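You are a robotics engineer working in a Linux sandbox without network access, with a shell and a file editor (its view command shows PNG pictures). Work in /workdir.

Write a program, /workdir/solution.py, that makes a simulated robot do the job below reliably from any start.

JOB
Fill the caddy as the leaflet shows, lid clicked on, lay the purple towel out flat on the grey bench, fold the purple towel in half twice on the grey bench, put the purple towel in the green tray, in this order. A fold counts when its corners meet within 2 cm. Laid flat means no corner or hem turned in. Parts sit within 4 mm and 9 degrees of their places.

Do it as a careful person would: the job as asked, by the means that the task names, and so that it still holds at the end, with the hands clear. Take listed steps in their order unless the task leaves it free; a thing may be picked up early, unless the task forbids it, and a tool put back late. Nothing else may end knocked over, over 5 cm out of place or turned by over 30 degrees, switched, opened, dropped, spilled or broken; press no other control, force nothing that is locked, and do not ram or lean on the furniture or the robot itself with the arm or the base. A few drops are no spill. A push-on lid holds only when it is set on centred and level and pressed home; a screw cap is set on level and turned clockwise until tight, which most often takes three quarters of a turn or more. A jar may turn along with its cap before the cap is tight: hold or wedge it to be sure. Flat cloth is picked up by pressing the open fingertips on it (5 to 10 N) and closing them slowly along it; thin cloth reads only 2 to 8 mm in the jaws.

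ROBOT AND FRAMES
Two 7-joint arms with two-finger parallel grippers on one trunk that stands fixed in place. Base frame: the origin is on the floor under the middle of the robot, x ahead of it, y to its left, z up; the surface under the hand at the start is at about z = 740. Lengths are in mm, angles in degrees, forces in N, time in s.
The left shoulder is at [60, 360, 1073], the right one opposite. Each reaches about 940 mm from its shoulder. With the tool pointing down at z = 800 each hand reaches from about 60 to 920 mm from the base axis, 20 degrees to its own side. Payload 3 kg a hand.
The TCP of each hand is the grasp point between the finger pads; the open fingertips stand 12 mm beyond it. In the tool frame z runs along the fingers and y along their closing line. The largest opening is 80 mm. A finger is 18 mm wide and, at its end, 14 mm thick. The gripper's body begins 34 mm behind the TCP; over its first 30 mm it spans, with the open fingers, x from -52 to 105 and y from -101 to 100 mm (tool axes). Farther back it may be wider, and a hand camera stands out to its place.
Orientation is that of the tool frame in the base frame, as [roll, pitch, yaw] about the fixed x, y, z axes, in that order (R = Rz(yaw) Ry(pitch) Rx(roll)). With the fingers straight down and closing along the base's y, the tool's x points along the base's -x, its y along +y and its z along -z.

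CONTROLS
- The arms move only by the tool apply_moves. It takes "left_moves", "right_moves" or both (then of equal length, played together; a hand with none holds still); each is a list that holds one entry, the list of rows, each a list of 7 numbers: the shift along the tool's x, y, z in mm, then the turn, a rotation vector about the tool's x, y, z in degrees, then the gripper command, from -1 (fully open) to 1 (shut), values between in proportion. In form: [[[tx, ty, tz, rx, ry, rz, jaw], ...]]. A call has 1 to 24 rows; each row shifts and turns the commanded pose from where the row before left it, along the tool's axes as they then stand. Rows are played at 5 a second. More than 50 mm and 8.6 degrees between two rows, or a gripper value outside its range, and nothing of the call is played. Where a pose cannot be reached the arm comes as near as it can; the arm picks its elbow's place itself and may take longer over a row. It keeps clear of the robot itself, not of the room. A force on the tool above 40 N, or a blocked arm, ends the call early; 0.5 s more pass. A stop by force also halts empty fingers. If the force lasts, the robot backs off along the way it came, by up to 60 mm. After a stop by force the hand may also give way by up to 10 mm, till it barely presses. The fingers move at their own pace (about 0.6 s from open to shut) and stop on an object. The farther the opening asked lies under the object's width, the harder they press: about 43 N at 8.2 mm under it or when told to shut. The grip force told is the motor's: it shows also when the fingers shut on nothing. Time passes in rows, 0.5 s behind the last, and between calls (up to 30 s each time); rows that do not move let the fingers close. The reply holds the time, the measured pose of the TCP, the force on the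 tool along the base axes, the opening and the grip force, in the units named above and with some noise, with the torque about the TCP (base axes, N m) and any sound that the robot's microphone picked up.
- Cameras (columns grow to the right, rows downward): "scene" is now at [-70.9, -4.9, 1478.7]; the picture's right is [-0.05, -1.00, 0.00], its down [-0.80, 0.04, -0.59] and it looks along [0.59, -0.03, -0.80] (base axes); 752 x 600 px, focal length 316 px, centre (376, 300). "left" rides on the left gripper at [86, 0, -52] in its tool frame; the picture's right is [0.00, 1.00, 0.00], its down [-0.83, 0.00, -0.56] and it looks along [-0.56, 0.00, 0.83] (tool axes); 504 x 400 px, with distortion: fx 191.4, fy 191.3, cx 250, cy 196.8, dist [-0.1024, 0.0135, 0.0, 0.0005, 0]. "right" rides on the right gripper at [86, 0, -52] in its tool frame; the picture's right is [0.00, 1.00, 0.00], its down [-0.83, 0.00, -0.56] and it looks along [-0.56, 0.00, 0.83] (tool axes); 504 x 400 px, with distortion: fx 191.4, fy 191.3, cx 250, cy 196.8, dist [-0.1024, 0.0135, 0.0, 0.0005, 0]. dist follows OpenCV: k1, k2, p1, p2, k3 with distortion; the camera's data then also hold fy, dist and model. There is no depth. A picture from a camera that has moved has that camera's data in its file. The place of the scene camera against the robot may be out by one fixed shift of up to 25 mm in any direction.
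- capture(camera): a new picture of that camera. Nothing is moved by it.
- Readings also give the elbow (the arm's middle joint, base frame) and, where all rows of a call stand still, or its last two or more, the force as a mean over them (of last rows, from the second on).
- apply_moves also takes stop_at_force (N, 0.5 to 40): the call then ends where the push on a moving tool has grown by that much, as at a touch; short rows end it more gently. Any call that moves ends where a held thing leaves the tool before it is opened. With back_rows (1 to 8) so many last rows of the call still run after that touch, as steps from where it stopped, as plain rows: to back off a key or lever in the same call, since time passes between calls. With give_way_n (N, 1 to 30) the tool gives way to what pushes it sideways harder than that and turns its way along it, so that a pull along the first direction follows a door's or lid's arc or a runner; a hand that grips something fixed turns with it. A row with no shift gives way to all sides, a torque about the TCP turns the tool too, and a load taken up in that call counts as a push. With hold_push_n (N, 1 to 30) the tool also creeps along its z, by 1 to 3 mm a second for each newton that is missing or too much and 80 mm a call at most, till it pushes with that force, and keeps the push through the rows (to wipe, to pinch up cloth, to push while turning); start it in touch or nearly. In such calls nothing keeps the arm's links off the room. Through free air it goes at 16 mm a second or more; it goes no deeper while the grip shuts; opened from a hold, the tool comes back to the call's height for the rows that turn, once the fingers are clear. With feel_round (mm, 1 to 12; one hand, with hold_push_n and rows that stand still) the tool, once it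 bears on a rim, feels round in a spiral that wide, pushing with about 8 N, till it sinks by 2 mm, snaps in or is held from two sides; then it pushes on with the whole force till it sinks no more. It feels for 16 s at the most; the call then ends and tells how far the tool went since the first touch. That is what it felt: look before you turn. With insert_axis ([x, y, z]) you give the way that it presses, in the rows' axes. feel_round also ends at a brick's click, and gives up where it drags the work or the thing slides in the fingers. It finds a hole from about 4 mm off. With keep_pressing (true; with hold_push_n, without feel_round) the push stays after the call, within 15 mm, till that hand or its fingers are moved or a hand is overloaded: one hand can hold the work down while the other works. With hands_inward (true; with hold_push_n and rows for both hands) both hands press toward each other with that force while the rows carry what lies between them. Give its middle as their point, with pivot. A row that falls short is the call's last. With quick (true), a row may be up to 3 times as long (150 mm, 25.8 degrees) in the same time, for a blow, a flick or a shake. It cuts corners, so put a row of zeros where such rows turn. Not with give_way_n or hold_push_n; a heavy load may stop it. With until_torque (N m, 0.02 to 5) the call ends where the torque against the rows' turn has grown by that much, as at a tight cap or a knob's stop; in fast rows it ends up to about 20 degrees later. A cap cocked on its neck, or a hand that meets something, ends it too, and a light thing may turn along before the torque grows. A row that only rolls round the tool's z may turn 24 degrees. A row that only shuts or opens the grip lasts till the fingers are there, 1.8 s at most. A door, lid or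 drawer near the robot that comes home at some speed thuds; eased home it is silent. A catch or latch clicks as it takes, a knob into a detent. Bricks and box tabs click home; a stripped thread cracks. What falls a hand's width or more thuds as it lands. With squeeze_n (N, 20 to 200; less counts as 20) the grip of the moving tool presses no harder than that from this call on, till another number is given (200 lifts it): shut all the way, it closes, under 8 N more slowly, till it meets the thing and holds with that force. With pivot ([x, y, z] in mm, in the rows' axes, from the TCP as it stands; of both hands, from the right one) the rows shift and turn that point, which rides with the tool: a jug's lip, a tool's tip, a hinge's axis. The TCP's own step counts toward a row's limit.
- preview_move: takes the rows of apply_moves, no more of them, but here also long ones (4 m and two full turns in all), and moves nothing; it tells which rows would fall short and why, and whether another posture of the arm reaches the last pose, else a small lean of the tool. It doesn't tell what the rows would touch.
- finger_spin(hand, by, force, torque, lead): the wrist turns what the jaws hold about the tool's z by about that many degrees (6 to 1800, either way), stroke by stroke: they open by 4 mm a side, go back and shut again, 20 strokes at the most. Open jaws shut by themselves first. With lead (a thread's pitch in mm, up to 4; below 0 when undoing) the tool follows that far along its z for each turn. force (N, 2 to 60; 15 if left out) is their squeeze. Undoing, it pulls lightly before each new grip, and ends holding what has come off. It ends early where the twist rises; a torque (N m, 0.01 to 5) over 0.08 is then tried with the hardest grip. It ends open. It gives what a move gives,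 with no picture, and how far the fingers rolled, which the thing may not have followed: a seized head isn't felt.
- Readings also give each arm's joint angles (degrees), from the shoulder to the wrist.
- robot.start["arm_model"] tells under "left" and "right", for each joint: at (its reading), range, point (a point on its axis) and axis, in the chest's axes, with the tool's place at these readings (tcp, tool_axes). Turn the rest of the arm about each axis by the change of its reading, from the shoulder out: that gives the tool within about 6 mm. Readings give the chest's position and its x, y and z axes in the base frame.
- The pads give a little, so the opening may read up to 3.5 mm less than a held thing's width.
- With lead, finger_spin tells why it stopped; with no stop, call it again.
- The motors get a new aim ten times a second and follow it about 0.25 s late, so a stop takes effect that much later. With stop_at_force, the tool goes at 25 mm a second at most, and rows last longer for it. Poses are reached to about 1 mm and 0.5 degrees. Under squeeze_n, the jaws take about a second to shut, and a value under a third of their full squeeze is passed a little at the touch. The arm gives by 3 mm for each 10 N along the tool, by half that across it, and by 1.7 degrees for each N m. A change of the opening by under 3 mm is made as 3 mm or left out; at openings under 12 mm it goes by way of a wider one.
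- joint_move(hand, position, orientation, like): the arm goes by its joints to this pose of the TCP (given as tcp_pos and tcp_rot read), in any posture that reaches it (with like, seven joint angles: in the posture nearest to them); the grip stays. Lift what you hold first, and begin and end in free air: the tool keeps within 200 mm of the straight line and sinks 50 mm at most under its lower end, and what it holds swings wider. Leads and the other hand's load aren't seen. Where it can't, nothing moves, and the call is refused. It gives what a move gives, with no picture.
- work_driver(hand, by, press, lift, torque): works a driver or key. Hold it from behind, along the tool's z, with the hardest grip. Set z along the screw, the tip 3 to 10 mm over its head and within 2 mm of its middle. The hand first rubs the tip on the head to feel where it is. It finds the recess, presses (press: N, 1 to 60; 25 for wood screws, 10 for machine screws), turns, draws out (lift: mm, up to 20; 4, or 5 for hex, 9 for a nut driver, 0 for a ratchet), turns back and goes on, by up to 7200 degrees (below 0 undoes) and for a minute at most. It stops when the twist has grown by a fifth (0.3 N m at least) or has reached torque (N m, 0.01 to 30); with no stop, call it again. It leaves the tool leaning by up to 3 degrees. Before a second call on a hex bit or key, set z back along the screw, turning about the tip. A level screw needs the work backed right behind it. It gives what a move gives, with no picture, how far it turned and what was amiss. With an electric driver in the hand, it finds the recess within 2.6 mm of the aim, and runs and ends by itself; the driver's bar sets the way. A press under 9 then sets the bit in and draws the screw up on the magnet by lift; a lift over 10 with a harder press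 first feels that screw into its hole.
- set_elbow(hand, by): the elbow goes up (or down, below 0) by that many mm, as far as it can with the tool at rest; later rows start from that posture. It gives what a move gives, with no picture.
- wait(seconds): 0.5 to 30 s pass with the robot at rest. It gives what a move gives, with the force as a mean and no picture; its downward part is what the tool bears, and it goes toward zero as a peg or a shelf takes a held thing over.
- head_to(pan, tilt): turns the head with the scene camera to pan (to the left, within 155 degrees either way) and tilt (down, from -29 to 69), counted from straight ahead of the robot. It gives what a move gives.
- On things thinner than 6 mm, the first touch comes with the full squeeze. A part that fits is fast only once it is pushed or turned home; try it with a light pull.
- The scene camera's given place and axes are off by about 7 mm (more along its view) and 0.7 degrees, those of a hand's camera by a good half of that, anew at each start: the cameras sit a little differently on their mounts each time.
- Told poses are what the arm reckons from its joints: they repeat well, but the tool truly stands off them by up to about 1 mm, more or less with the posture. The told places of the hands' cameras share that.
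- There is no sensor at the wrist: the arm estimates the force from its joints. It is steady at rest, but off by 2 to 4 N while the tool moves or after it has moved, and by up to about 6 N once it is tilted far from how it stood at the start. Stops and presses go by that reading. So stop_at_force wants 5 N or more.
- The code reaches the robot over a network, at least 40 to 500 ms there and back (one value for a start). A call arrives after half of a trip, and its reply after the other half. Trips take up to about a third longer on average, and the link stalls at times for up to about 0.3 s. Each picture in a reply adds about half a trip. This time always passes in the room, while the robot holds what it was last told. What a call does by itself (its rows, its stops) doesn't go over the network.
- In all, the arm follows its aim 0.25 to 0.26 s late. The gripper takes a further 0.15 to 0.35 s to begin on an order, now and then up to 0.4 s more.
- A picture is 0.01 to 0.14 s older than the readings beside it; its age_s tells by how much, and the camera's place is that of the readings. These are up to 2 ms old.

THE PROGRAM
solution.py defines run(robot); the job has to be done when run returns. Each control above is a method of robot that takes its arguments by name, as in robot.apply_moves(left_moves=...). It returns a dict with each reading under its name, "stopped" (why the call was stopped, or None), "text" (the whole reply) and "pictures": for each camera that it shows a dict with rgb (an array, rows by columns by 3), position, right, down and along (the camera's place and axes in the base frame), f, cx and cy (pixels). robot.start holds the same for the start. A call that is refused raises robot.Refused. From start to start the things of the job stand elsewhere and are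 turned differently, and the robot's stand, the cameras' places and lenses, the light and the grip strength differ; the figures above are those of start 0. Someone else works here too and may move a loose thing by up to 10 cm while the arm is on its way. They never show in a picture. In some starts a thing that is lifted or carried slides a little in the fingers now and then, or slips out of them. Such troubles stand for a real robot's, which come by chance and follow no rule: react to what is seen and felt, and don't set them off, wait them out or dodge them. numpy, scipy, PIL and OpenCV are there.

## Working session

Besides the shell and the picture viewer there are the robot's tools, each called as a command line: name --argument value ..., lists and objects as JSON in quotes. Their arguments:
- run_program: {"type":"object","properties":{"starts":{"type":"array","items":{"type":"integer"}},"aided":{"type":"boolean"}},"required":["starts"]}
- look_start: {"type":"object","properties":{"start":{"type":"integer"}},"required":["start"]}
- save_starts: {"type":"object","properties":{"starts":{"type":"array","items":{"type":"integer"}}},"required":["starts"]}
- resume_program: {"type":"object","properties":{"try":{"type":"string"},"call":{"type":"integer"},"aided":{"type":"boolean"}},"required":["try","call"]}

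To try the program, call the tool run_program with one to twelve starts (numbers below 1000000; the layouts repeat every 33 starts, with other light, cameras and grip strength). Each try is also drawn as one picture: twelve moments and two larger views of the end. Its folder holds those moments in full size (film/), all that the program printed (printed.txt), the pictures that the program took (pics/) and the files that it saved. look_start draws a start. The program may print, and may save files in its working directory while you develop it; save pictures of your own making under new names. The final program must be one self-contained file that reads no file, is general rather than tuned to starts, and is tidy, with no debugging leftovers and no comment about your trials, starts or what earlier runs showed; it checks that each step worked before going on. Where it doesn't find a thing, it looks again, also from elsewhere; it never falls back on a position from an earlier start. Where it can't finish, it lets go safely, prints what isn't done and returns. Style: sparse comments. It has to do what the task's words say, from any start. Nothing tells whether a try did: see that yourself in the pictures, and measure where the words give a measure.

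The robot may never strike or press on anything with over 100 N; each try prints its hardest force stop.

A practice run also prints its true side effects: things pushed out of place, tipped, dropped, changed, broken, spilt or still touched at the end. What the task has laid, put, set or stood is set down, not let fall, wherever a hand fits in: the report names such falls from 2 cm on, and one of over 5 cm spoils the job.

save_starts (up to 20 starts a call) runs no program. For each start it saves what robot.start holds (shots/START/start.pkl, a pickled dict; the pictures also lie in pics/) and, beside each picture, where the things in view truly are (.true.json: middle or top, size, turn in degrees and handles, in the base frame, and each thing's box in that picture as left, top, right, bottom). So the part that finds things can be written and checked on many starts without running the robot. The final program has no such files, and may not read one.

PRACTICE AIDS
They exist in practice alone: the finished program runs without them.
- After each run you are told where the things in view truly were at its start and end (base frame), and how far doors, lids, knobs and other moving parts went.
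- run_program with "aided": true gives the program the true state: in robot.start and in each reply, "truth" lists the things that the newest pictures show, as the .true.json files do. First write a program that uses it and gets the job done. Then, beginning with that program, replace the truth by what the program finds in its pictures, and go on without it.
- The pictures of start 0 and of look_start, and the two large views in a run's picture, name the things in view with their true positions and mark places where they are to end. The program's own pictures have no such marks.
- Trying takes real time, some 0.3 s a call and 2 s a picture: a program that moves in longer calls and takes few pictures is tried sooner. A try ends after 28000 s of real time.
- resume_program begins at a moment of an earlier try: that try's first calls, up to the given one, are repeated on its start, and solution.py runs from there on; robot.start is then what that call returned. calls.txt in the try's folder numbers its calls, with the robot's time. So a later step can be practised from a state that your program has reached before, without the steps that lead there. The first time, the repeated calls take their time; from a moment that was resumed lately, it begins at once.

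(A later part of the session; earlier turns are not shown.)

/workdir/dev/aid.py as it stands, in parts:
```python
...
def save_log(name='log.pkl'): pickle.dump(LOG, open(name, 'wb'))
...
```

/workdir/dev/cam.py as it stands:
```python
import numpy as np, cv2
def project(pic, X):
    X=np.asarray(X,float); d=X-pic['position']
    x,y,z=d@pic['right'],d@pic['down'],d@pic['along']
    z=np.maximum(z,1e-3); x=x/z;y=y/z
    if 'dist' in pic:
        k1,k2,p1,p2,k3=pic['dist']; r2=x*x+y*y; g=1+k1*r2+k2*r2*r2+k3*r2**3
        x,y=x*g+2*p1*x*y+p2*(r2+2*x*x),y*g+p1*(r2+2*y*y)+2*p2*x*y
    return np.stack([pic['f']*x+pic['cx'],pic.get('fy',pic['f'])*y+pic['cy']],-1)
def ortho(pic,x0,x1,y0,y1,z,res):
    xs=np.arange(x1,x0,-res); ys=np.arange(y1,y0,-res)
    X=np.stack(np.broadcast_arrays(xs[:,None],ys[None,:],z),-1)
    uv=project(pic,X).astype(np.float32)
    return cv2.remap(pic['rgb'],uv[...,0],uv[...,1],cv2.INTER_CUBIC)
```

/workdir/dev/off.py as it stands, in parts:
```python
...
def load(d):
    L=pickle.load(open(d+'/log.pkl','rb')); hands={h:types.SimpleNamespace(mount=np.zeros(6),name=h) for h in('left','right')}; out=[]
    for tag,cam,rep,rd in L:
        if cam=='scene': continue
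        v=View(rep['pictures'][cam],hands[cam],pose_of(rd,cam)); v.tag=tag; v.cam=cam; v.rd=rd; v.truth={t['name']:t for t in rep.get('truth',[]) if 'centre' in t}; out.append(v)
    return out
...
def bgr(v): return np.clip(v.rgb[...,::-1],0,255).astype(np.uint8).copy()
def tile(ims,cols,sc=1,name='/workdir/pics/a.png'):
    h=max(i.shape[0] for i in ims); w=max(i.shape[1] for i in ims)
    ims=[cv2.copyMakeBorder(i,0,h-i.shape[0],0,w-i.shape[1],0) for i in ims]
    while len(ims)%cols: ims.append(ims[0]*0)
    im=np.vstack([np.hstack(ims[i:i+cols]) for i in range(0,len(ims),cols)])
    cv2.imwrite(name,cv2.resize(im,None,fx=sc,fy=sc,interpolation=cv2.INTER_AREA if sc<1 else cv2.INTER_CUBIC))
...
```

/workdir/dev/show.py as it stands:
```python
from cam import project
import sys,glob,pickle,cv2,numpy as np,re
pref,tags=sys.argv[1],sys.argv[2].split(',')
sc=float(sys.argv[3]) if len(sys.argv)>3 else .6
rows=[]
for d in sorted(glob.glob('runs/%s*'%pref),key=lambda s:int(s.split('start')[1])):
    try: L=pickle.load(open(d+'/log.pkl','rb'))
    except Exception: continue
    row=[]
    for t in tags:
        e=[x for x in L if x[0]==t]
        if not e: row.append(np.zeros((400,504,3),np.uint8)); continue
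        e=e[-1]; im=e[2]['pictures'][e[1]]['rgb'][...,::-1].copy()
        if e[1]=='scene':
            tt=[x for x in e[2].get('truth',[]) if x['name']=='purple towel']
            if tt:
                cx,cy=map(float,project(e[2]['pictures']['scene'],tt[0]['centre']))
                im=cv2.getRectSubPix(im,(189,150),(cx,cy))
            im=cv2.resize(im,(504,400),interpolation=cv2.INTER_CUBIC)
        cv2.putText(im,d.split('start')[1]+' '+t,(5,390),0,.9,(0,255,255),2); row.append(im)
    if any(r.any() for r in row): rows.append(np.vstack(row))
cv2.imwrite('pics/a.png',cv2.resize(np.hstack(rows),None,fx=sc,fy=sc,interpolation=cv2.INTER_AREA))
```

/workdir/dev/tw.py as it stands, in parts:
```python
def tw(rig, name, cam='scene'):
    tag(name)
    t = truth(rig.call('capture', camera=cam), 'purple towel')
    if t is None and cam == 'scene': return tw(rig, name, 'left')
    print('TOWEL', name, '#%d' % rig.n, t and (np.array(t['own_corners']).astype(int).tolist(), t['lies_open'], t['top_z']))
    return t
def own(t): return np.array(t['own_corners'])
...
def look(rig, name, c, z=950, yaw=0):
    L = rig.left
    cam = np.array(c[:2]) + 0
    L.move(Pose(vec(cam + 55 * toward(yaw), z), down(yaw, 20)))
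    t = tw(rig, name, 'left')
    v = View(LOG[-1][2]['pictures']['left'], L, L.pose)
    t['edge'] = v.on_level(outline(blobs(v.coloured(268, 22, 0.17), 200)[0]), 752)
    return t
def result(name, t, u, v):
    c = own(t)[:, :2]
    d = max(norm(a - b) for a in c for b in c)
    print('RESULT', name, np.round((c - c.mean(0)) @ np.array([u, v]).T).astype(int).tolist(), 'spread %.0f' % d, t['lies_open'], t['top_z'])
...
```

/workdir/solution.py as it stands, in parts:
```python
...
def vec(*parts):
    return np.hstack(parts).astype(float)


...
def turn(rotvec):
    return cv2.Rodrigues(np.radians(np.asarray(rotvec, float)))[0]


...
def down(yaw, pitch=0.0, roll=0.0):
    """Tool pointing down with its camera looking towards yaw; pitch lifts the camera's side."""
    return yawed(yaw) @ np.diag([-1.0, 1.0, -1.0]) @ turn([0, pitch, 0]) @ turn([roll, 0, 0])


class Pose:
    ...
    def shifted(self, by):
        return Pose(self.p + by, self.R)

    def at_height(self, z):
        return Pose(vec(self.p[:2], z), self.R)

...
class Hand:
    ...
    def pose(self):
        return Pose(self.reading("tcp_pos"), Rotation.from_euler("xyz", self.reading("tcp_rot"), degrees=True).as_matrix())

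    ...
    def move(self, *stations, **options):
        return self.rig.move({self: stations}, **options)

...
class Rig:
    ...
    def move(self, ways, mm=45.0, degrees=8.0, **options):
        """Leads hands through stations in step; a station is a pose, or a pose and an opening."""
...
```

```bash
cd /workdir; grep -E "^#(2[0-9]|30) " runs/012_start211/out.txt | cut -c1-150; tail -14 runs/012_start211/calls.txt | cut -c1-80
cat > dev/e4.py <<'E'
def run(robot):
    rig = Rig(robot); L, R = rig.left, rig.right
    u, v = np.array([1., 0]), np.array([0., 1]); a = 0
    try:
        p = L.pose.p[:2]; L.opening = 0
        def P(f, z, r=0, o=0): return (Pose(vec(p + f * v, z), turn(vec(u * r, 0)) @ down(a)), o)
        f1 = 203 - 30 - 28
        L.move(P(0, 790), P(35, 835), P(f1 / 2 + 10, 850, 10), P(f1 - 25, 825, 20), P(f1, 790, 25), mm=20)
        tw(rig, 'down2', 'left')
        L.move(P(f1, 790, 25, 40), P(f1, 790, 25, 40), P(f1 + 5, 840, 10, 40), P(f1, 900, 0, 40), mm=25)
        where = np.array([410., 110])
        t = look(rig, 'fold2', where); result('fold2', t, u, v)
        for i, (force, back, by) in enumerate([(2, 25, 15), (4, 25, 15)]):
            c = own(t)[:, :2]
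            q = c[2] - 25 * u - back * v
            def P(f, z): return (Pose(vec(q + f * v, z), down(0)), 0)
            L.move(P(0, 830), P(0, 778))
            L.move(*[L.aim.shifted([0.1 * (i % 2), 0, 0]) for i in range(10)], hold_push_n=force)
            g = L.aim
            L.move(g.shifted(vec(by * v, 0)), mm=2.5, hold_push_n=force)
            result('pressed', tw(rig, 'pressed%d' % i, 'left'), u, v)
            L.move(L.aim.at_height(830))
            t = look(rig, 'pulled%d' % i, where); result('pulled', t, u, v)
    finally:
        save_log()
E
cat src/*.py dev/aid.py dev/tw.py dev/e4.py > solution.py
```

```text
#21 fold1 apply  t=61.8  | l p[415.1, -77.2, 759.1] f[0.3, 0.1, -0.4] gap 60.2 gf 0 real 189
#22 fold1 apply {'hold_push_n': 8} t=67.3  | l p[415.3, -47.2, 757.1] f[-1.3, -4.4, 6.5] gap 8.8 gf 19 real 220
#24 pinched2 apply  t=70.7  | l p[415.2, 50.9, 847.9] f[-0.2, -0.8, -1.1] gap 8.8 gf 19 real 237
#26 hang2 apply  t=73.6  | l p[414.3, 127.1, 787.8] f[0.0, -1.2, -0.2] gap 8.5 gf 19 real 252
#28 down2 apply  t=77.2  | l p[414.7, 127.6, 898.3] f[-0.1, -0.1, -1.2] gap 39.5 gf 0 real 267
#29 down2 apply  t=78.5  | l p[470.7, 89.1, 928.9] f[-1.0, 0.3, -0.8] gap 39.5 gf 0 real 269
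17 53.3 s apply_moves
18 55.6 s apply_moves
19 58.9 s apply_moves
20 59.3 s capture
21 61.8 s apply_moves
22 67.3 s apply_moves
23 67.7 s capture
24 70.7 s apply_moves
25 71.1 s capture
26 73.6 s apply_moves
27 74.0 s capture
28 77.2 s apply_moves
29 78.5 s apply_moves
30 79.0 s capture
```

resume_program --try "runs/012_start211" --call 23 --aided true

```text
start 211: the program ran to its end; ended at 100 s after 19 calls; force stops 0; side effects: none; picture: runs/015_start211/film.png
truly, at the start (base frame, mm): hand cream jar middle [453.0, -173.0, 765.0], turned -90.0 degrees; nail oil bottle middle [373.0, -287.0, 781.0], turned 59.0 degrees; sanding block middle [327.0, -433.0, 752.0], turned -169.0 degrees; nail file middle [316.0, -275.0, 805.0], turned -90.0 degrees; cuticle stick middle [317.0, -312.0, 805.0], turned -90.0 degrees; dotting pen middle [318.0, -352.0, 806.0], turned -90.0 degrees; dusting brush middle [400.0, -344.0, 787.0], turned 45.0 degrees; cream jar lid middle [373.0, -170.0, 754.0], turned -9.0 degrees; purple towel middle [444.0, 48.0, 754.0], its own corners [[460.0, 60.0, 743.0], [557.0, -28.0, 746.0], [390.0, -109.0, 743.0], [325.0, 146.0, 743.0]], 48% lying open; grey bench top [648.0, 52.0, 740.0], turned -90.0 degrees; green tray top [441.0, 337.0, 744.0], turned -73.0 degrees; wooden caddy middle [558.0, -253.0, 762.0], turned -90.0 degrees; caddy work board middle [453.0, -253.0, 755.0], turned -90.0 degrees; caddy leaflet middle [769.0, -17.0, 873.0], turned -84.0 degrees; green tray middle [441.0, 337.0, 749.0], turned -73.0 degrees; laundry bin middle [805.0, -369.0, 770.0], turned -88.0 degrees
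truly, at the end (base frame, mm): hand cream jar middle [453.0, -173.0, 765.0], turned -90.0 degrees; nail oil bottle middle [373.0, -287.0, 781.0], turned 59.0 degrees; sanding block middle [327.0, -433.0, 752.0], turned -169.0 degrees; nail file middle [316.0, -275.0, 805.0], turned -90.0 degrees; cuticle stick middle [317.0, -312.0, 805.0], turned -90.0 degrees; dotting pen middle [318.0, -352.0, 806.0], turned -90.0 degrees; dusting brush middle [400.0, -344.0, 787.0], turned 45.0 degrees; cream jar lid middle [373.0, -170.0, 754.0], turned -9.0 degrees; purple towel middle [417.0, 131.0, 753.0], its own corners [[497.0, 205.0, 749.0], [491.0, 210.0, 754.0], [485.0, 183.0, 760.0], [489.0, 203.0, 743.0]], 27% lying open; grey bench top [648.0, 52.0, 740.0], turned -90.0 degrees; green tray top [441.0, 337.0, 744.0], turned -73.0 degrees; caddy work board middle [453.0, -253.0, 755.0], turned -90.0 degrees; wooden caddy middle [558.0, -253.0, 762.0], turned -90.0 degrees; green tray middle [441.0, 337.0, 749.0], turned -73.0 degrees; caddy leaflet middle [769.0, -17.0, 873.0], turned -84.0 degrees; laundry bin middle [805.0, -369.0, 770.0], turned -88.0 degrees
```

```bash
cd /workdir; d=$(ls -d runs/015*); grep -E "^(TOWEL|RESULT|GAP)|REFUSED|!|hold_push" $d/out.txt | cut -c1-170; rm pics/a.png; python3 dev/show.py 015 down2,fold2,pressed0,pulled0,pulled1 .6; python3 -c "
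import cv2,numpy as np
i=cv2.imread('pics/a.png'); h=i.shape[0]//5; cv2.imwrite('pics/a.png',np.hstack([i[k*h:(k+1)*h] for k in range(5)]))"
```

```text
TOWEL down2 #2 ([[498, 174, 750], [484, 73, 769], [472, 74, 766], [490, 173, 743]], 0.26, 811.0)
TOWEL fold2 #5 ([[497, 174, 749], [494, 179, 754], [485, 154, 760], [490, 173, 743]], 0.27, 787.0)
RESULT fold2 [[6, 4], [2, 9], [-6, -16], [-2, 3]] spread 27 0.27 787.0
#7 fold2 apply {'hold_push_n': 2} t=82.5  | l p[458.7, 131.6, 769.4] f[0.3, -0.3, 1.9] gap 0.0 gf 23 real 240
#8 fold2 apply {'hold_push_n': 2} t=84.7  | l p[458.9, 146.2, 769.2] f[-0.3, -2.5, 1.3] gap 0.0 gf 23 real 248
TOWEL pressed0 #9 ([[498, 189, 752], [494, 194, 758], [484, 168, 761], [491, 187, 743]], 0.26, 787.0)
RESULT pressed [[6, 4], [2, 10], [-8, -16], [-1, 2]] spread 28 0.26 787.0
TOWEL pulled0 #12 ([[497, 190, 749], [493, 195, 754], [485, 169, 760], [490, 188, 743]], 0.26, 786.0)
RESULT pulled [[6, 4], [2, 10], [-6, -16], [-1, 2]] spread 27 0.26 786.0
#14 pulled0 apply {'hold_push_n': 4} t=93.8  | l p[460.3, 143.8, 768.9] f[1.3, 0.8, 3.4] gap 0.0 gf 23 real 266
#15 pulled0 apply {'hold_push_n': 4} t=96.0  | l p[460.2, 158.5, 768.2] f[-0.5, -1.7, 3.0] gap 0.0 gf 22 real 272
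TOWEL pressed1 #16 ([[497, 204, 753], [492, 209, 758], [484, 182, 761], [490, 203, 743]], 0.27, 786.0)
RESULT pressed [[6, 4], [1, 10], [-7, -18], [-1, 4]] spread 28 0.27 786.0
TOWEL pulled1 #19 ([[497, 205, 749], [491, 210, 754], [485, 183, 760], [489, 203, 743]], 0.27, 786.0)
RESULT pulled [[6, 5], [0, 10], [-6, -17], [-2, 3]] spread 28 0.27 786.0
```

View /workdir/pics/a.png

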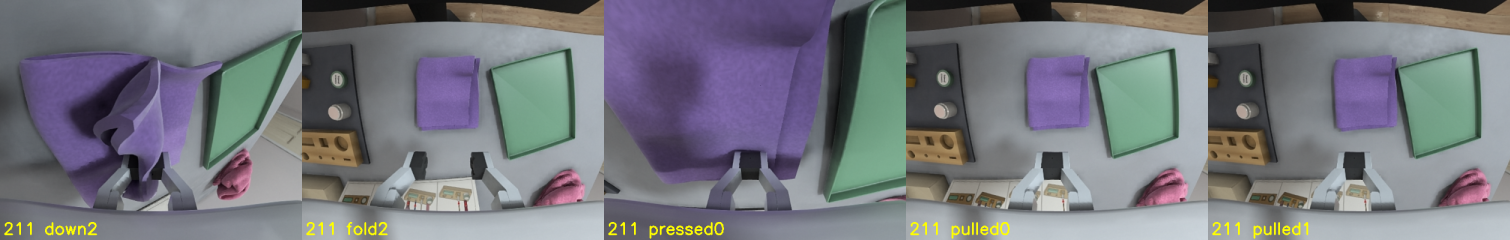

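```bash
cd /workdir/dev; python3 - <<'E'
from off import *
V={v.tag:v for v in load('/workdir/runs/015_start211')}
W={v.tag:v for v in load('/workdir/runs/012_start211')}
def cr(v,x0,y0,w,h,s): return cv2.resize(np.clip(bgr(v)[y0:y0+h,x0:x0+w]*1.25,0,255).astype(np.uint8),None,fx=s,fy=s,interpolation=cv2.INTER_CUBIC)
tile([cr(V['fold2'],170,80,150,150,3.5),cr(W['fold2'],130,0,210,210,2.5),cr(V['down2'],20,40,350,350,1.5)],3)
E
```

```text
(no output)
```

View /workdir/pics/a.png

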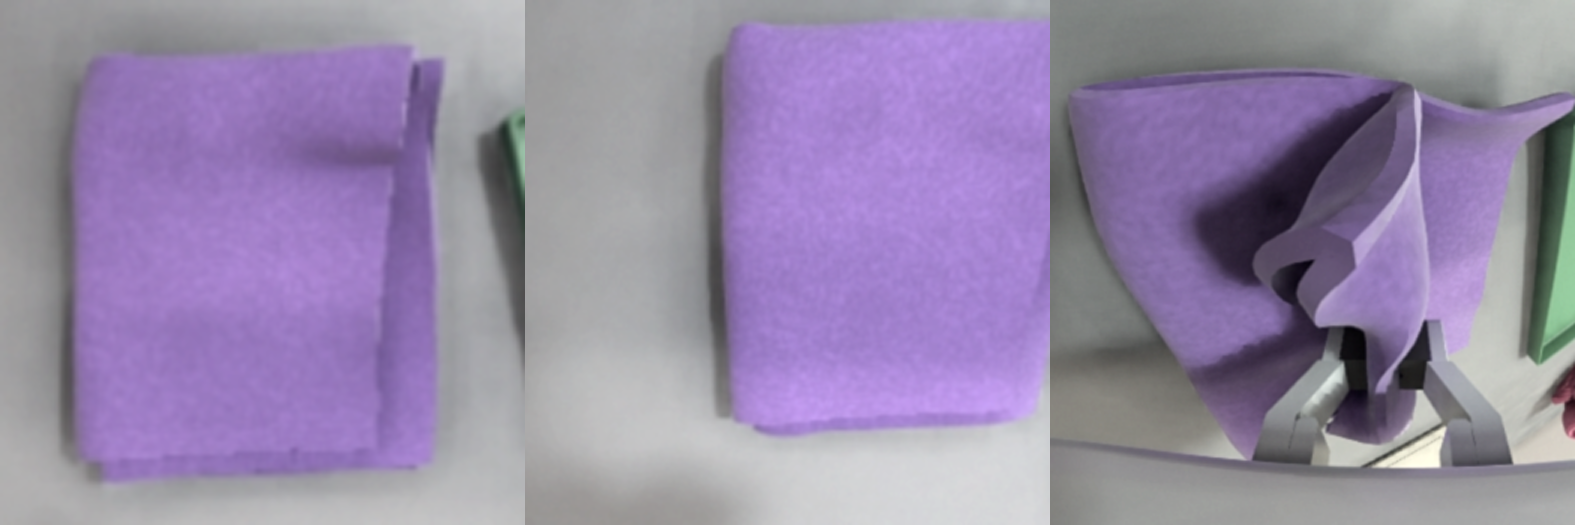

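```bash
cd /workdir && ls && ls dev src runs && wc -l src/*.py dev/*.py && cat src/10_core.py
```

```text
dev
pics
runs
shots
solution.py
src
start0
tab.py
truth.pkl
dev:
aid.py
cam.py
e1.py
e2.py
e3.py
e4.py
k1.py
kin.py
last.py
lib0.py
lib1.py
mont.py
off.py
show.py
t1.py
t2.py
t3.py
t4.py
t5.py
tw.py

runs:
003_start1
004_start1
005_start13
006_start13
007_start13
008_start13
009_start13
010_start13
011_start0
011_start2
011_start3
011_start4
012_start112
012_start145
012_start178
012_start211
012_start244
012_start277
012_start46
012_start79
013_start46
014_start112
014_start145
014_start178
014_start211
014_start244
014_start277
014_start46
014_start79
015_start211

src:
10_core.py
20_rig.py
30_view.py
  189 src/10_core.py
   95 src/20_rig.py
   67 src/30_view.py
   45 dev/aid.py
   14 dev/cam.py
   24 dev/e1.py
   50 dev/e2.py
   22 dev/e3.py
   25 dev/e4.py
   11 dev/k1.py
   17 dev/kin.py
   12 dev/last.py
   57 dev/lib0.py
   90 dev/lib1.py
   12 dev/mont.py
   25 dev/off.py
   22 dev/show.py
   23 dev/t1.py
   34 dev/t2.py
   24 dev/t3.py
   33 dev/t4.py
   36 dev/t5.py
  107 dev/tw.py
 1034 total
"""Fills the manicure caddy, then spreads, folds and puts away the purple towel. Lengths in mm, angles in degrees."""
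import cv2
import numpy as np
from scipy import ndimage
from scipy.spatial.transform import Rotation

BENCH = 740.0
UP = np.array([0.0, 0.0, 1.0])
TIP = 12.0


class Trouble(Exception):
    """A step cannot be finished."""


def say(*words):
    print(*words, flush=True)


# ---------------------------------------------------------------- geometry

def vec(*parts):
    return np.hstack(parts).astype(float)


def norm(v):
    return float(np.linalg.norm(v))


def unit(v):
    v = np.asarray(v, float)
    return v / max(norm(v), 1e-9)


def across(v):
    return np.array([-v[1], v[0]])


def heading(v):
    return float(np.degrees(np.arctan2(v[1], v[0])))


def toward(angle):
    return np.array([np.cos(np.radians(angle)), np.sin(np.radians(angle))])


def wrap(angle, period=360.0):
    return (angle + period / 2) % period - period / 2


def turn(rotvec):
    return cv2.Rodrigues(np.radians(np.asarray(rotvec, float)))[0]


def turn_of(R):
    return Rotation.from_matrix(R).as_rotvec(degrees=True)


def yawed(angle):
    return turn([0, 0, angle])


def down(yaw, pitch=0.0, roll=0.0):
    """Tool pointing down with its camera looking towards yaw; pitch lifts the camera's side."""
    return yawed(yaw) @ np.diag([-1.0, 1.0, -1.0]) @ turn([0, pitch, 0]) @ turn([roll, 0, 0])


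class Pose:
    def __init__(self, p, R=None):
        self.p = np.array(p, float)
        self.R = np.eye(3) if R is None else np.array(R, float)

    def __mul__(self, other):
        return Pose(self.p + self.R @ other.p, self.R @ other.R)

    def __call__(self, points):
        return np.asarray(points, float) @ self.R.T + self.p

    def inv(self):
        return Pose(-self.R.T @ self.p, self.R.T)

    def shifted(self, by):
        return Pose(self.p + by, self.R)

    def at_height(self, z):
        return Pose(vec(self.p[:2], z), self.R)

    def nudged(self, step):
        return Pose(self.p + step[:3], turn(step[3:]) @ self.R)

    def offset_to(self, other):
        return vec(other.p - self.p, turn_of(other.R @ self.R.T))

    def steps_to(self, other, n):
        whole = self.offset_to(other)
        return [self.nudged(whole * (i + 1) / n) for i in range(n)]

    def count_to(self, other, mm, degrees):
        whole = self.offset_to(other)
        return int(max(1, np.ceil(norm(whole[:3]) / mm), np.ceil(norm(whole[3:]) / degrees)))

    @property
    def tilt(self):
        return float(np.degrees(np.arccos(np.clip(self.R[2, 2], -1, 1))))


# ---------------------------------------------------------------- arms

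class Chain:
    """Kinematics of one arm, for choosing postures and foreseeing where its elbow goes."""

    def __init__(self, model, chest):
        self.zero = np.array(model["at"], float)
        self.limits = np.array(model["range"], float)
        self.points = np.array(model["point"], float) + chest
        self.axes = np.array([unit(a) for a in model["axis"]])
        self.tool = Pose(np.array(model["tcp"]) + chest, Rotation.from_matrix(np.array(model["tool_axes"]).T).as_matrix())
        self.shoulder = self.points[0]
        self.side = np.sign(self.shoulder[1])

    def forward(self, q):
        R, t = np.eye(3), np.zeros(3)
        points, axes = np.empty((7, 3)), np.empty((7, 3))
        for i in range(7):
            points[i], axes[i] = R @ self.points[i] + t, R @ self.axes[i]
            step = turn(axes[i] * (q[i] - self.zero[i]))
            R, t = step @ R, step @ (t - points[i]) + points[i]
        return Pose(t, R) * self.tool, points, axes

    def converge(self, q, goal, inward=None, rounds=2):
        """Smallest joint change to a pose; with inward, the elbow also stands that far in from the arm's plane."""
        q = np.array(q, float)
        side = vec(-self.side * across(unit(goal.p[:2] - self.shoulder[:2])), 0)
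        for _ in range(rounds):
            tool, points, axes = self.forward(q)
            error = tool.offset_to(goal)
            jacobian = np.vstack([np.radians(np.cross(axes, tool.p - points).T), axes.T])
            if inward is not None:
                row = np.radians(np.cross(axes, points[3] - points) @ side) * (np.arange(7) < 3)
                jacobian = np.vstack([jacobian, row])
                error = vec(error, inward - (points[3] - self.shoulder) @ side)
            if norm(error) < 0.05:
                break
            step = jacobian.T @ np.linalg.solve(jacobian @ jacobian.T + 1e-3 * np.eye(len(error)), error)
            q += step * min(1.0, 25 / np.abs(step).max())
        return q, norm(error)

    def posture(self, goal, inward):
        reach = goal.p[:2] - self.shoulder[:2]
        bearing = heading(reach)
        facing = heading(np.cross(goal.R[:, 1], UP))
        lean = np.clip((norm(reach) - 450) / 5, -30, 50)
        swing = np.degrees(np.arcsin(min(inward / 330, 1)))
        sense = np.sign(self.axes[0, 2])
        roll = (-self.side * -1 * (facing - bearing) + 209) % 360 - 209
        first = np.degrees(np.arctan2(swing, lean)) if swing else 0.0
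        seeds = [[sense * bearing, lean, 0, 130, 0, 45, roll]]
        if swing:
            fold = wrap(first, 180)
            seeds.insert(0, [sense * bearing + fold, np.hypot(lean, swing) * (1 if abs(first) <= 90 else -1), -fold, 130, 0, 45, roll])
        found = []
        for seed in seeds:
            q, error = self.converge(seed, goal, inward, 14)
            q[6] = (q[6] + 225) % 360 - 225
            if error < 0.5 and self.slack(q) > 0:
                found.append(q)
        return max(found, key=self.slack) if found else None

    def slack(self, q):
        return float(np.minimum(q - self.limits[:, 0], self.limits[:, 1] - q).min())

    def follow(self, q, poses):
        """The postures passed through on straight moves to these poses; None where that fails."""
        here, passed = self.forward(q)[0], [np.array(q, float)]
        for pose in poses:
            for step in here.steps_to(pose, here.count_to(pose, 40, 15)):
                q, error = self.converge(q, step, rounds=3)
                if error > 3:
                    return None
                passed.append(q)
            here = pose
        return passed

    def outermost(self, q):
        """The least y that the arm's links take up."""
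        _, points, axes = self.forward(q)
        elbow = points[3, 1] - 75 * abs(axes[3, 1]) - 60
        wrist = points[4, 1] - 70 * abs(axes[5, 1]) - 55
        return min(elbow, wrist, points[6, 1] - 60)
```

```bash
cd /workdir && cat src/20_rig.py src/30_view.py dev/aid.py
```

```text
class Hand:
    def __init__(self, rig, name):
        self.rig, self.name = rig, name
        self.chain = rig.chains[name]
        self.aim = self.pose
        self.opening = 80.0 if self.gap > 78 else self.gap if self.grip < 5 else 0.0
        self.mount = np.zeros(6)

    def reading(self, key):
        return np.array(self.rig.state[f"{self.name}_{key}"], float)

    @property
    def pose(self):
        return Pose(self.reading("tcp_pos"), Rotation.from_euler("xyz", self.reading("tcp_rot"), degrees=True).as_matrix())

    @property
    def gap(self):
        return float(self.reading("finger_gap"))

    @property
    def grip(self):
        return float(self.reading("grasp_force"))

    @property
    def force(self):
        return self.reading("wrist_force")

    @property
    def joints(self):
        return self.reading("joint angles")

    def move(self, *stations, **options):
        return self.rig.move({self: stations}, **options)

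    def jaws(self, *openings, **options):
        return self.rig.move({self: [(self.aim, opening) for opening in openings]}, **options)

    def settle(self, goal, within=0.35):
        for _ in range(3):
            error = self.pose.offset_to(goal)
            if norm(error[:3]) < within and norm(error[3:]) < within:
                break
            self.move(self.aim.nudged(error))

    def look(self):
        return View(self.rig.call("capture", camera=self.name)["pictures"][self.name], self, self.pose)

    def swing(self, goal, like):
        rotation = Rotation.from_matrix(goal.R).as_euler("xyz", degrees=True)
        reply = self.rig.call("joint_move", hand=self.name, position=goal.p.tolist(), orientation=rotation.tolist(), like=like.tolist())
        self.aim = self.pose if reply["stopped"] else goal
        return reply


class Rig:
    def __init__(self, robot):
        self.robot, self.state = robot, robot.start
        chest = np.array(self.state["chest position"], float)
        self.chains = {name: Chain(self.state["arm_model"][name], chest) for name in ("left", "right")}
        self.left, self.right = Hand(self, "left"), Hand(self, "right")

    def call(self, control, **arguments):
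        reply = getattr(self.robot, control)(**arguments)
        if "left_tcp_pos" in reply:
            self.state = reply
        return reply

    def move(self, ways, mm=45.0, degrees=8.0, **options):
        """Leads hands through stations in step; a station is a pose, or a pose and an opening."""
        plans = {hand: [(hand.aim, hand.opening)] for hand in ways}
        for stations in zip(*ways.values()):
            goals = [s if isinstance(s, tuple) else (s, plans[hand][-1][1]) for hand, s in zip(ways, stations)]
            count = max(plans[hand][-1][0].count_to(goal[0], mm, degrees) for hand, goal in zip(ways, goals))
            for plan, (pose, opening) in zip(plans.values(), goals):
                plan += zip(plan[-1][0].steps_to(pose, count), np.linspace(plan[-1][1], opening, count + 1)[1:])
        heard = ""
        for first in range(0, len(plan) - 1, 24):
            rows = {}
            for hand, plan in plans.items():
                part = plan[first:first + 25]
                steps = [(before.inv() * after, opening) for (before, _), (after, opening) in zip(part, part[1:])]
                rows[f"{hand.name}_moves"] = [[vec(s.p, turn_of(s.R), np.clip(1 - opening / 40, -1, 1)).round(4).tolist() for s, opening in steps]]
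                hand.aim, hand.opening = part[-1]
            reply = self.call("apply_moves", **rows, **options)
            heard += reply["text"]
            for hand in ways:
                if reply["stopped"]:
                    hand.aim = hand.pose
                elif "hold_push_n" in options:
                    hand.aim = Pose(hand.pose([0, 0, 0.3 * options["hold_push_n"]]), hand.aim.R)
            if reply["stopped"]:
                break
        return dict(reply, text=heard)


# ---------------------------------------------------------------- pictures

class View:
    """One picture of a hand camera. The hand's mount correction is applied to its told place."""

    def __init__(self, picture, hand, tool):
        self.hand, self.tool = hand, tool
        self.told = Pose(picture["position"], Rotation.from_matrix(np.array([picture[k] for k in ("right", "down", "along")]).T).as_matrix())
        self.matrix = np.array([[picture["f"], 0, picture["cx"]], [0, picture.get("fy", picture["f"]), picture["cy"]], [0, 0, 1]], float)
        self.dist = np.array(picture.get("dist", np.zeros(5)), float)
        self.rgb = cv2.GaussianBlur(picture["rgb"].astype(np.float32), (0, 0), 0.6)
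        self.rgb *= self.white_balance()
        hsv = cv2.cvtColor(self.rgb / 255, cv2.COLOR_RGB2HSV)
        self.hue, self.sat, self.val = hsv[..., 0], hsv[..., 1], hsv[..., 2]

    def white_balance(self):
        shell = np.median(self.rgb[-35:, 120:-120].reshape(-1, 3), axis=0) + 1
        return np.clip(shell.mean() / shell, 0.8, 1.25).astype(np.float32)

    def camera(self, mount=None):
        mount = self.hand.mount if mount is None else mount
        return self.told * Pose(mount[:3], turn(mount[3:]))

    def pixels(self, points, mount=None):
        local = self.camera(mount).inv()(points)
        x, y = (np.clip(local[..., i] / np.maximum(local[..., 2], 1), -2.5, 2.5) for i in (0, 1))
        k1, k2, p1, p2, k3 = self.dist
        r = x * x + y * y
        gain = 1 + r * (k1 + r * (k2 + r * k3))
        x, y = x * gain + 2 * p1 * x * y + p2 * (r + 2 * x * x), y * gain + p1 * (r + 2 * y * y) + 2 * p2 * x * y
        return np.stack([x, y], -1) * self.matrix.diagonal()[:2] + self.matrix[:2, 2]

    def on_level(self, pixels, z):
        flat = cv2.undistortPointsIter(np.asarray(pixels, float).reshape(-1, 1, 2), self.matrix, self.dist, None, None, (3, 30, 1e-4))[:, 0]
        camera = self.camera()
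        rays = np.c_[flat, np.ones(len(flat))] @ camera.R.T
        return (camera.p + rays * ((z - camera.p[2]) / np.minimum(rays[:, 2:], -0.05)))[:, :2]

    def sample(self, image, pixels, border=cv2.BORDER_CONSTANT):
        pixels = np.asarray(pixels, np.float32)
        return cv2.remap(np.asarray(image, np.float32), pixels[..., 0], pixels[..., 1], cv2.INTER_LINEAR, borderMode=border)

    def shows(self, points):
        """Which points are in the picture and clear of the gripper."""
        pixels, size = self.pixels(points), np.array(self.val.shape[::-1])
        finger_line = self.pixels(self.tool([12, 0, TIP]))[1] - 4
        return np.all((pixels > 3) & (pixels < size - 4), axis=-1) & (pixels[..., 1] < finger_line)

    def coloured(self, hue, spread, sat=0.25, val=0.08):
        return (np.abs(wrap(self.hue - hue)) < spread) & (self.sat > sat) & (self.val > val)


def blobs(mask, least):
    labels, count = ndimage.label(mask)
    sizes = np.bincount(labels.ravel(), minlength=count + 1)
    return [labels == i for i in np.argsort(-sizes) if i and sizes[i] >= least]


def outline(mask):
    contours = cv2.findContours(mask.astype(np.uint8), cv2.RETR_EXTERNAL, cv2.CHAIN_APPROX_NONE)[0]
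    return max(contours, key=len)[:, 0].astype(float)


def area(polygon):
    return float(cv2.contourArea(np.asarray(polygon, np.float32)))


# ---- dev aids
import time, pickle
T0 = time.time()
LOG = []
TAG = ['']
_call = Rig.call
SKIP = ('t:', 'left_', 'right_', 'chest', 'head pan', 'taken', 'hardest', 'stops so')
def _traced(self, control, **kw):
    try:
        r = _call(self, control, **kw)
    except Exception as e:
        print('   REFUSED', control, e, flush=True); raise
    self.n = getattr(self, 'n', 0) + 1
    if control == 'capture':
        LOG.append((TAG[0], kw['camera'], dict(r), {k: v for k, v in self.state.items() if k not in ('pictures', 'arm_model')}))
        return r
    if not VERBOSE[0]: return r
    hs = [h for h in ('left', 'right') if h + '_moves' in kw or kw.get('hand') == h]
    opts = {k: v for k, v in kw.items() if not k.endswith('_moves') and k not in ('hand', 'position', 'orientation', 'like')}
    s = self.state
    print('#%d' % self.n, TAG[0], control[:5], opts or '', 't=%.1f' % s['t'], ('STOP ' + str(r['stopped'])) if r.get('stopped') else '',
          *['| %s p%s f%s gap %.1f gf %.0f' % (h[0], s[h + '_tcp_pos'], s[h + '_wrist_force'], s[h + '_finger_gap'], s[h + '_grasp_force']) for h in hs], 'real %.0f' % (time.time() - T0), flush=True)
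    for l in r['text'].split('\n'):
        if l.strip() and not l.startswith(SKIP) and 'joints allow' not in l: print('   !', l[:300], flush=True)
    return r
VERBOSE = [True]
Rig.call = _traced
def tag(t): TAG[0] = t
def truth(r, name):
    for t in r.get('truth', []):
        if t['name'] == name and ('centre' in t or 'box' in t): return t
def save_log(name='log.pkl'): pickle.dump(LOG, open(name, 'wb'))
_init = Rig.__init__
def _resume_init(self, robot):
    if 'left_tcp_pos' not in robot.start or 'arm_model' not in robot.start:
        st = dict(robot.wait(seconds=0.5)); st['arm_model'] = pickle.loads(bytes.fromhex(ARM_MODEL)); robot.start = st
    _init(self, robot)
Rig.__init__ = _resume_init
ARM_MODEL = '80027d71002858040000006c65667471017d7102285802000000617471035d71042847403cb5c28f5c28f647403e1eb851eb851f473fe6b851eb851eb847405560000000000047bfd33333333333334740501147ae147ae147403d70a3d70a3d7165580500000072616e676571055d7106285d71072847c064800000000000474064800000000000655d71082847c058c00000000000474058c00000000000655d71092847c064800000000000474064800000000000655d710a28474018000000000000474065c00000000000655d710b2847c064800000000000474064800000000000655d710c2847c040800000000000474066600000000000655d710d2847c06a20000000000047405dc0000000000065655805000000706f696e74710e5d710f285d71102847404e000000000000474076800000000000470000000000000000655d71112847404e000000000000474076800000000000470000000000000000655d711228474068e33333333333474071bccccccccccd47407114cccccccccd655d71132847407053333333333347406f13333333333347406cfccccccccccd655d7114284740828e666666666647404e8ccccccccccd47406189999999999a655d7115284740828e666666666647404e8ccccccccccd47406189999999999a655d711628474084f4cccccccccd47403199999999999a474040c00000000000656558040000006178697371175d7118285d71192847000000000000000047000000000000000047bff0000000000000655d711a28473fdebedfa43fe5c9473fec10624dd2f1aa470000000000000000655d711b2847bfdc2a9930be0ded473fcedc5d6388659547bfebae147ae147ae655d711c28473fdf58e219652bd4473febe5c91d14e3bd47bf79652bd3c36113655d711d2847bfe91d14e3bcd35b473fdc6a7ef9db22d1473fdbac710cb295ea655d711e28473fdf79a6b50b0f28473febdcc63f14120647bf56f0068db8bac7655d711f2847bf4d7dbf487fcb92473f6205bc01a36e2f473ff000000000000065655806000000736c6964657371205d7121288989898989898965580300000074637071225d712328474084f5999999999a4740314ccccccccccd47c050a00000000000655809000000746f6f6c5f6178657371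245d7125285d71262847bff0000000000000473f33a92a3055326147bf4d7dbf487fcb92655d712728473f33a92a30553261473ff000000000000047bf6205bc01a36e2f655d712828473f4d7dbf487fcb9247bf6205bc01a36e2f47bff00000000000006565755805000000726967687471297d712a2868035d712b2847bfe6b851eb851eb847c03635c28f5c28f6473fc0a3d70a3d70a44740618fae147ae148473faeb851eb851eb847404edeb851eb851f47bfe33333333333336568055d712c285d712d2847c064800000000000474064800000000000655d712e2847c058c00000000000474058c00000000000655d712f2847c064800000000000474064800000000000655d713028474018000000000000474065c00000000000655d71312847c064800000000000474064800000000000655d71322847c040800000000000474066600000000000655d71332847c06a20000000000047405dc000000000006565680e5d7134285d71352847404e00000000000047c076800000000000470000000000000000655d71362847404e00000000000047c076800000000000470000000000000000655d71372847c04dc0000000000047c076680000000000474072480000000000655d713828474030e6666666666647c07674cccccccccd4740743b3333333333655d713928474078a1999999999a47c076b3333333333347406ad00000000000655d713a28474078a1999999999a47c076b3333333333347406ad00000000000655d713b2847407e21999999999a47c076c3333333333347405ad9999999999a656568175d713c285d713d28470000000000000000470000000000000000473ff0000000000000655d713e28473f8999999999999a473fefff2e48e8a71e470000000000000000655d713f2847bfd832ca57a786c2473f73404ea4a8c155473feda027525460aa655d714028473f85182a9930be0e473fefff2e48e8a71e47bf4d7dbf487fcb92655d714128473fec2de00d1b717647bf8374bc6a7ef9db47bfde52bd3c361134655d714228473f85e9e1b089a027473fefff2e48e8a71e470000000000000000655d71432847bf33a92a3055326147000000000000000047bff0000000000000656568205d714428898989898989896568225d71452847407e21999999999a47c076c3333333333347401d99999999999a6568245d7146285d71472847bff0000000000000473f33a92a30553261473f33a92a30553261655d714828473f33a92a30553261473ff0000000000000470000000000000000655d71492847bf33a92a3055326147000000000000000047bff0000000000000656575752e'
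import os, re, builtins
START = int(re.search(r'start(\d+)', os.getcwd()).group(1)) if re.search(r'start(\d+)', os.getcwd()) else 0
_out = open('out.txt', 'w')
def print(*a, flush=True): builtins.print(*a, file=_out, flush=True)
```

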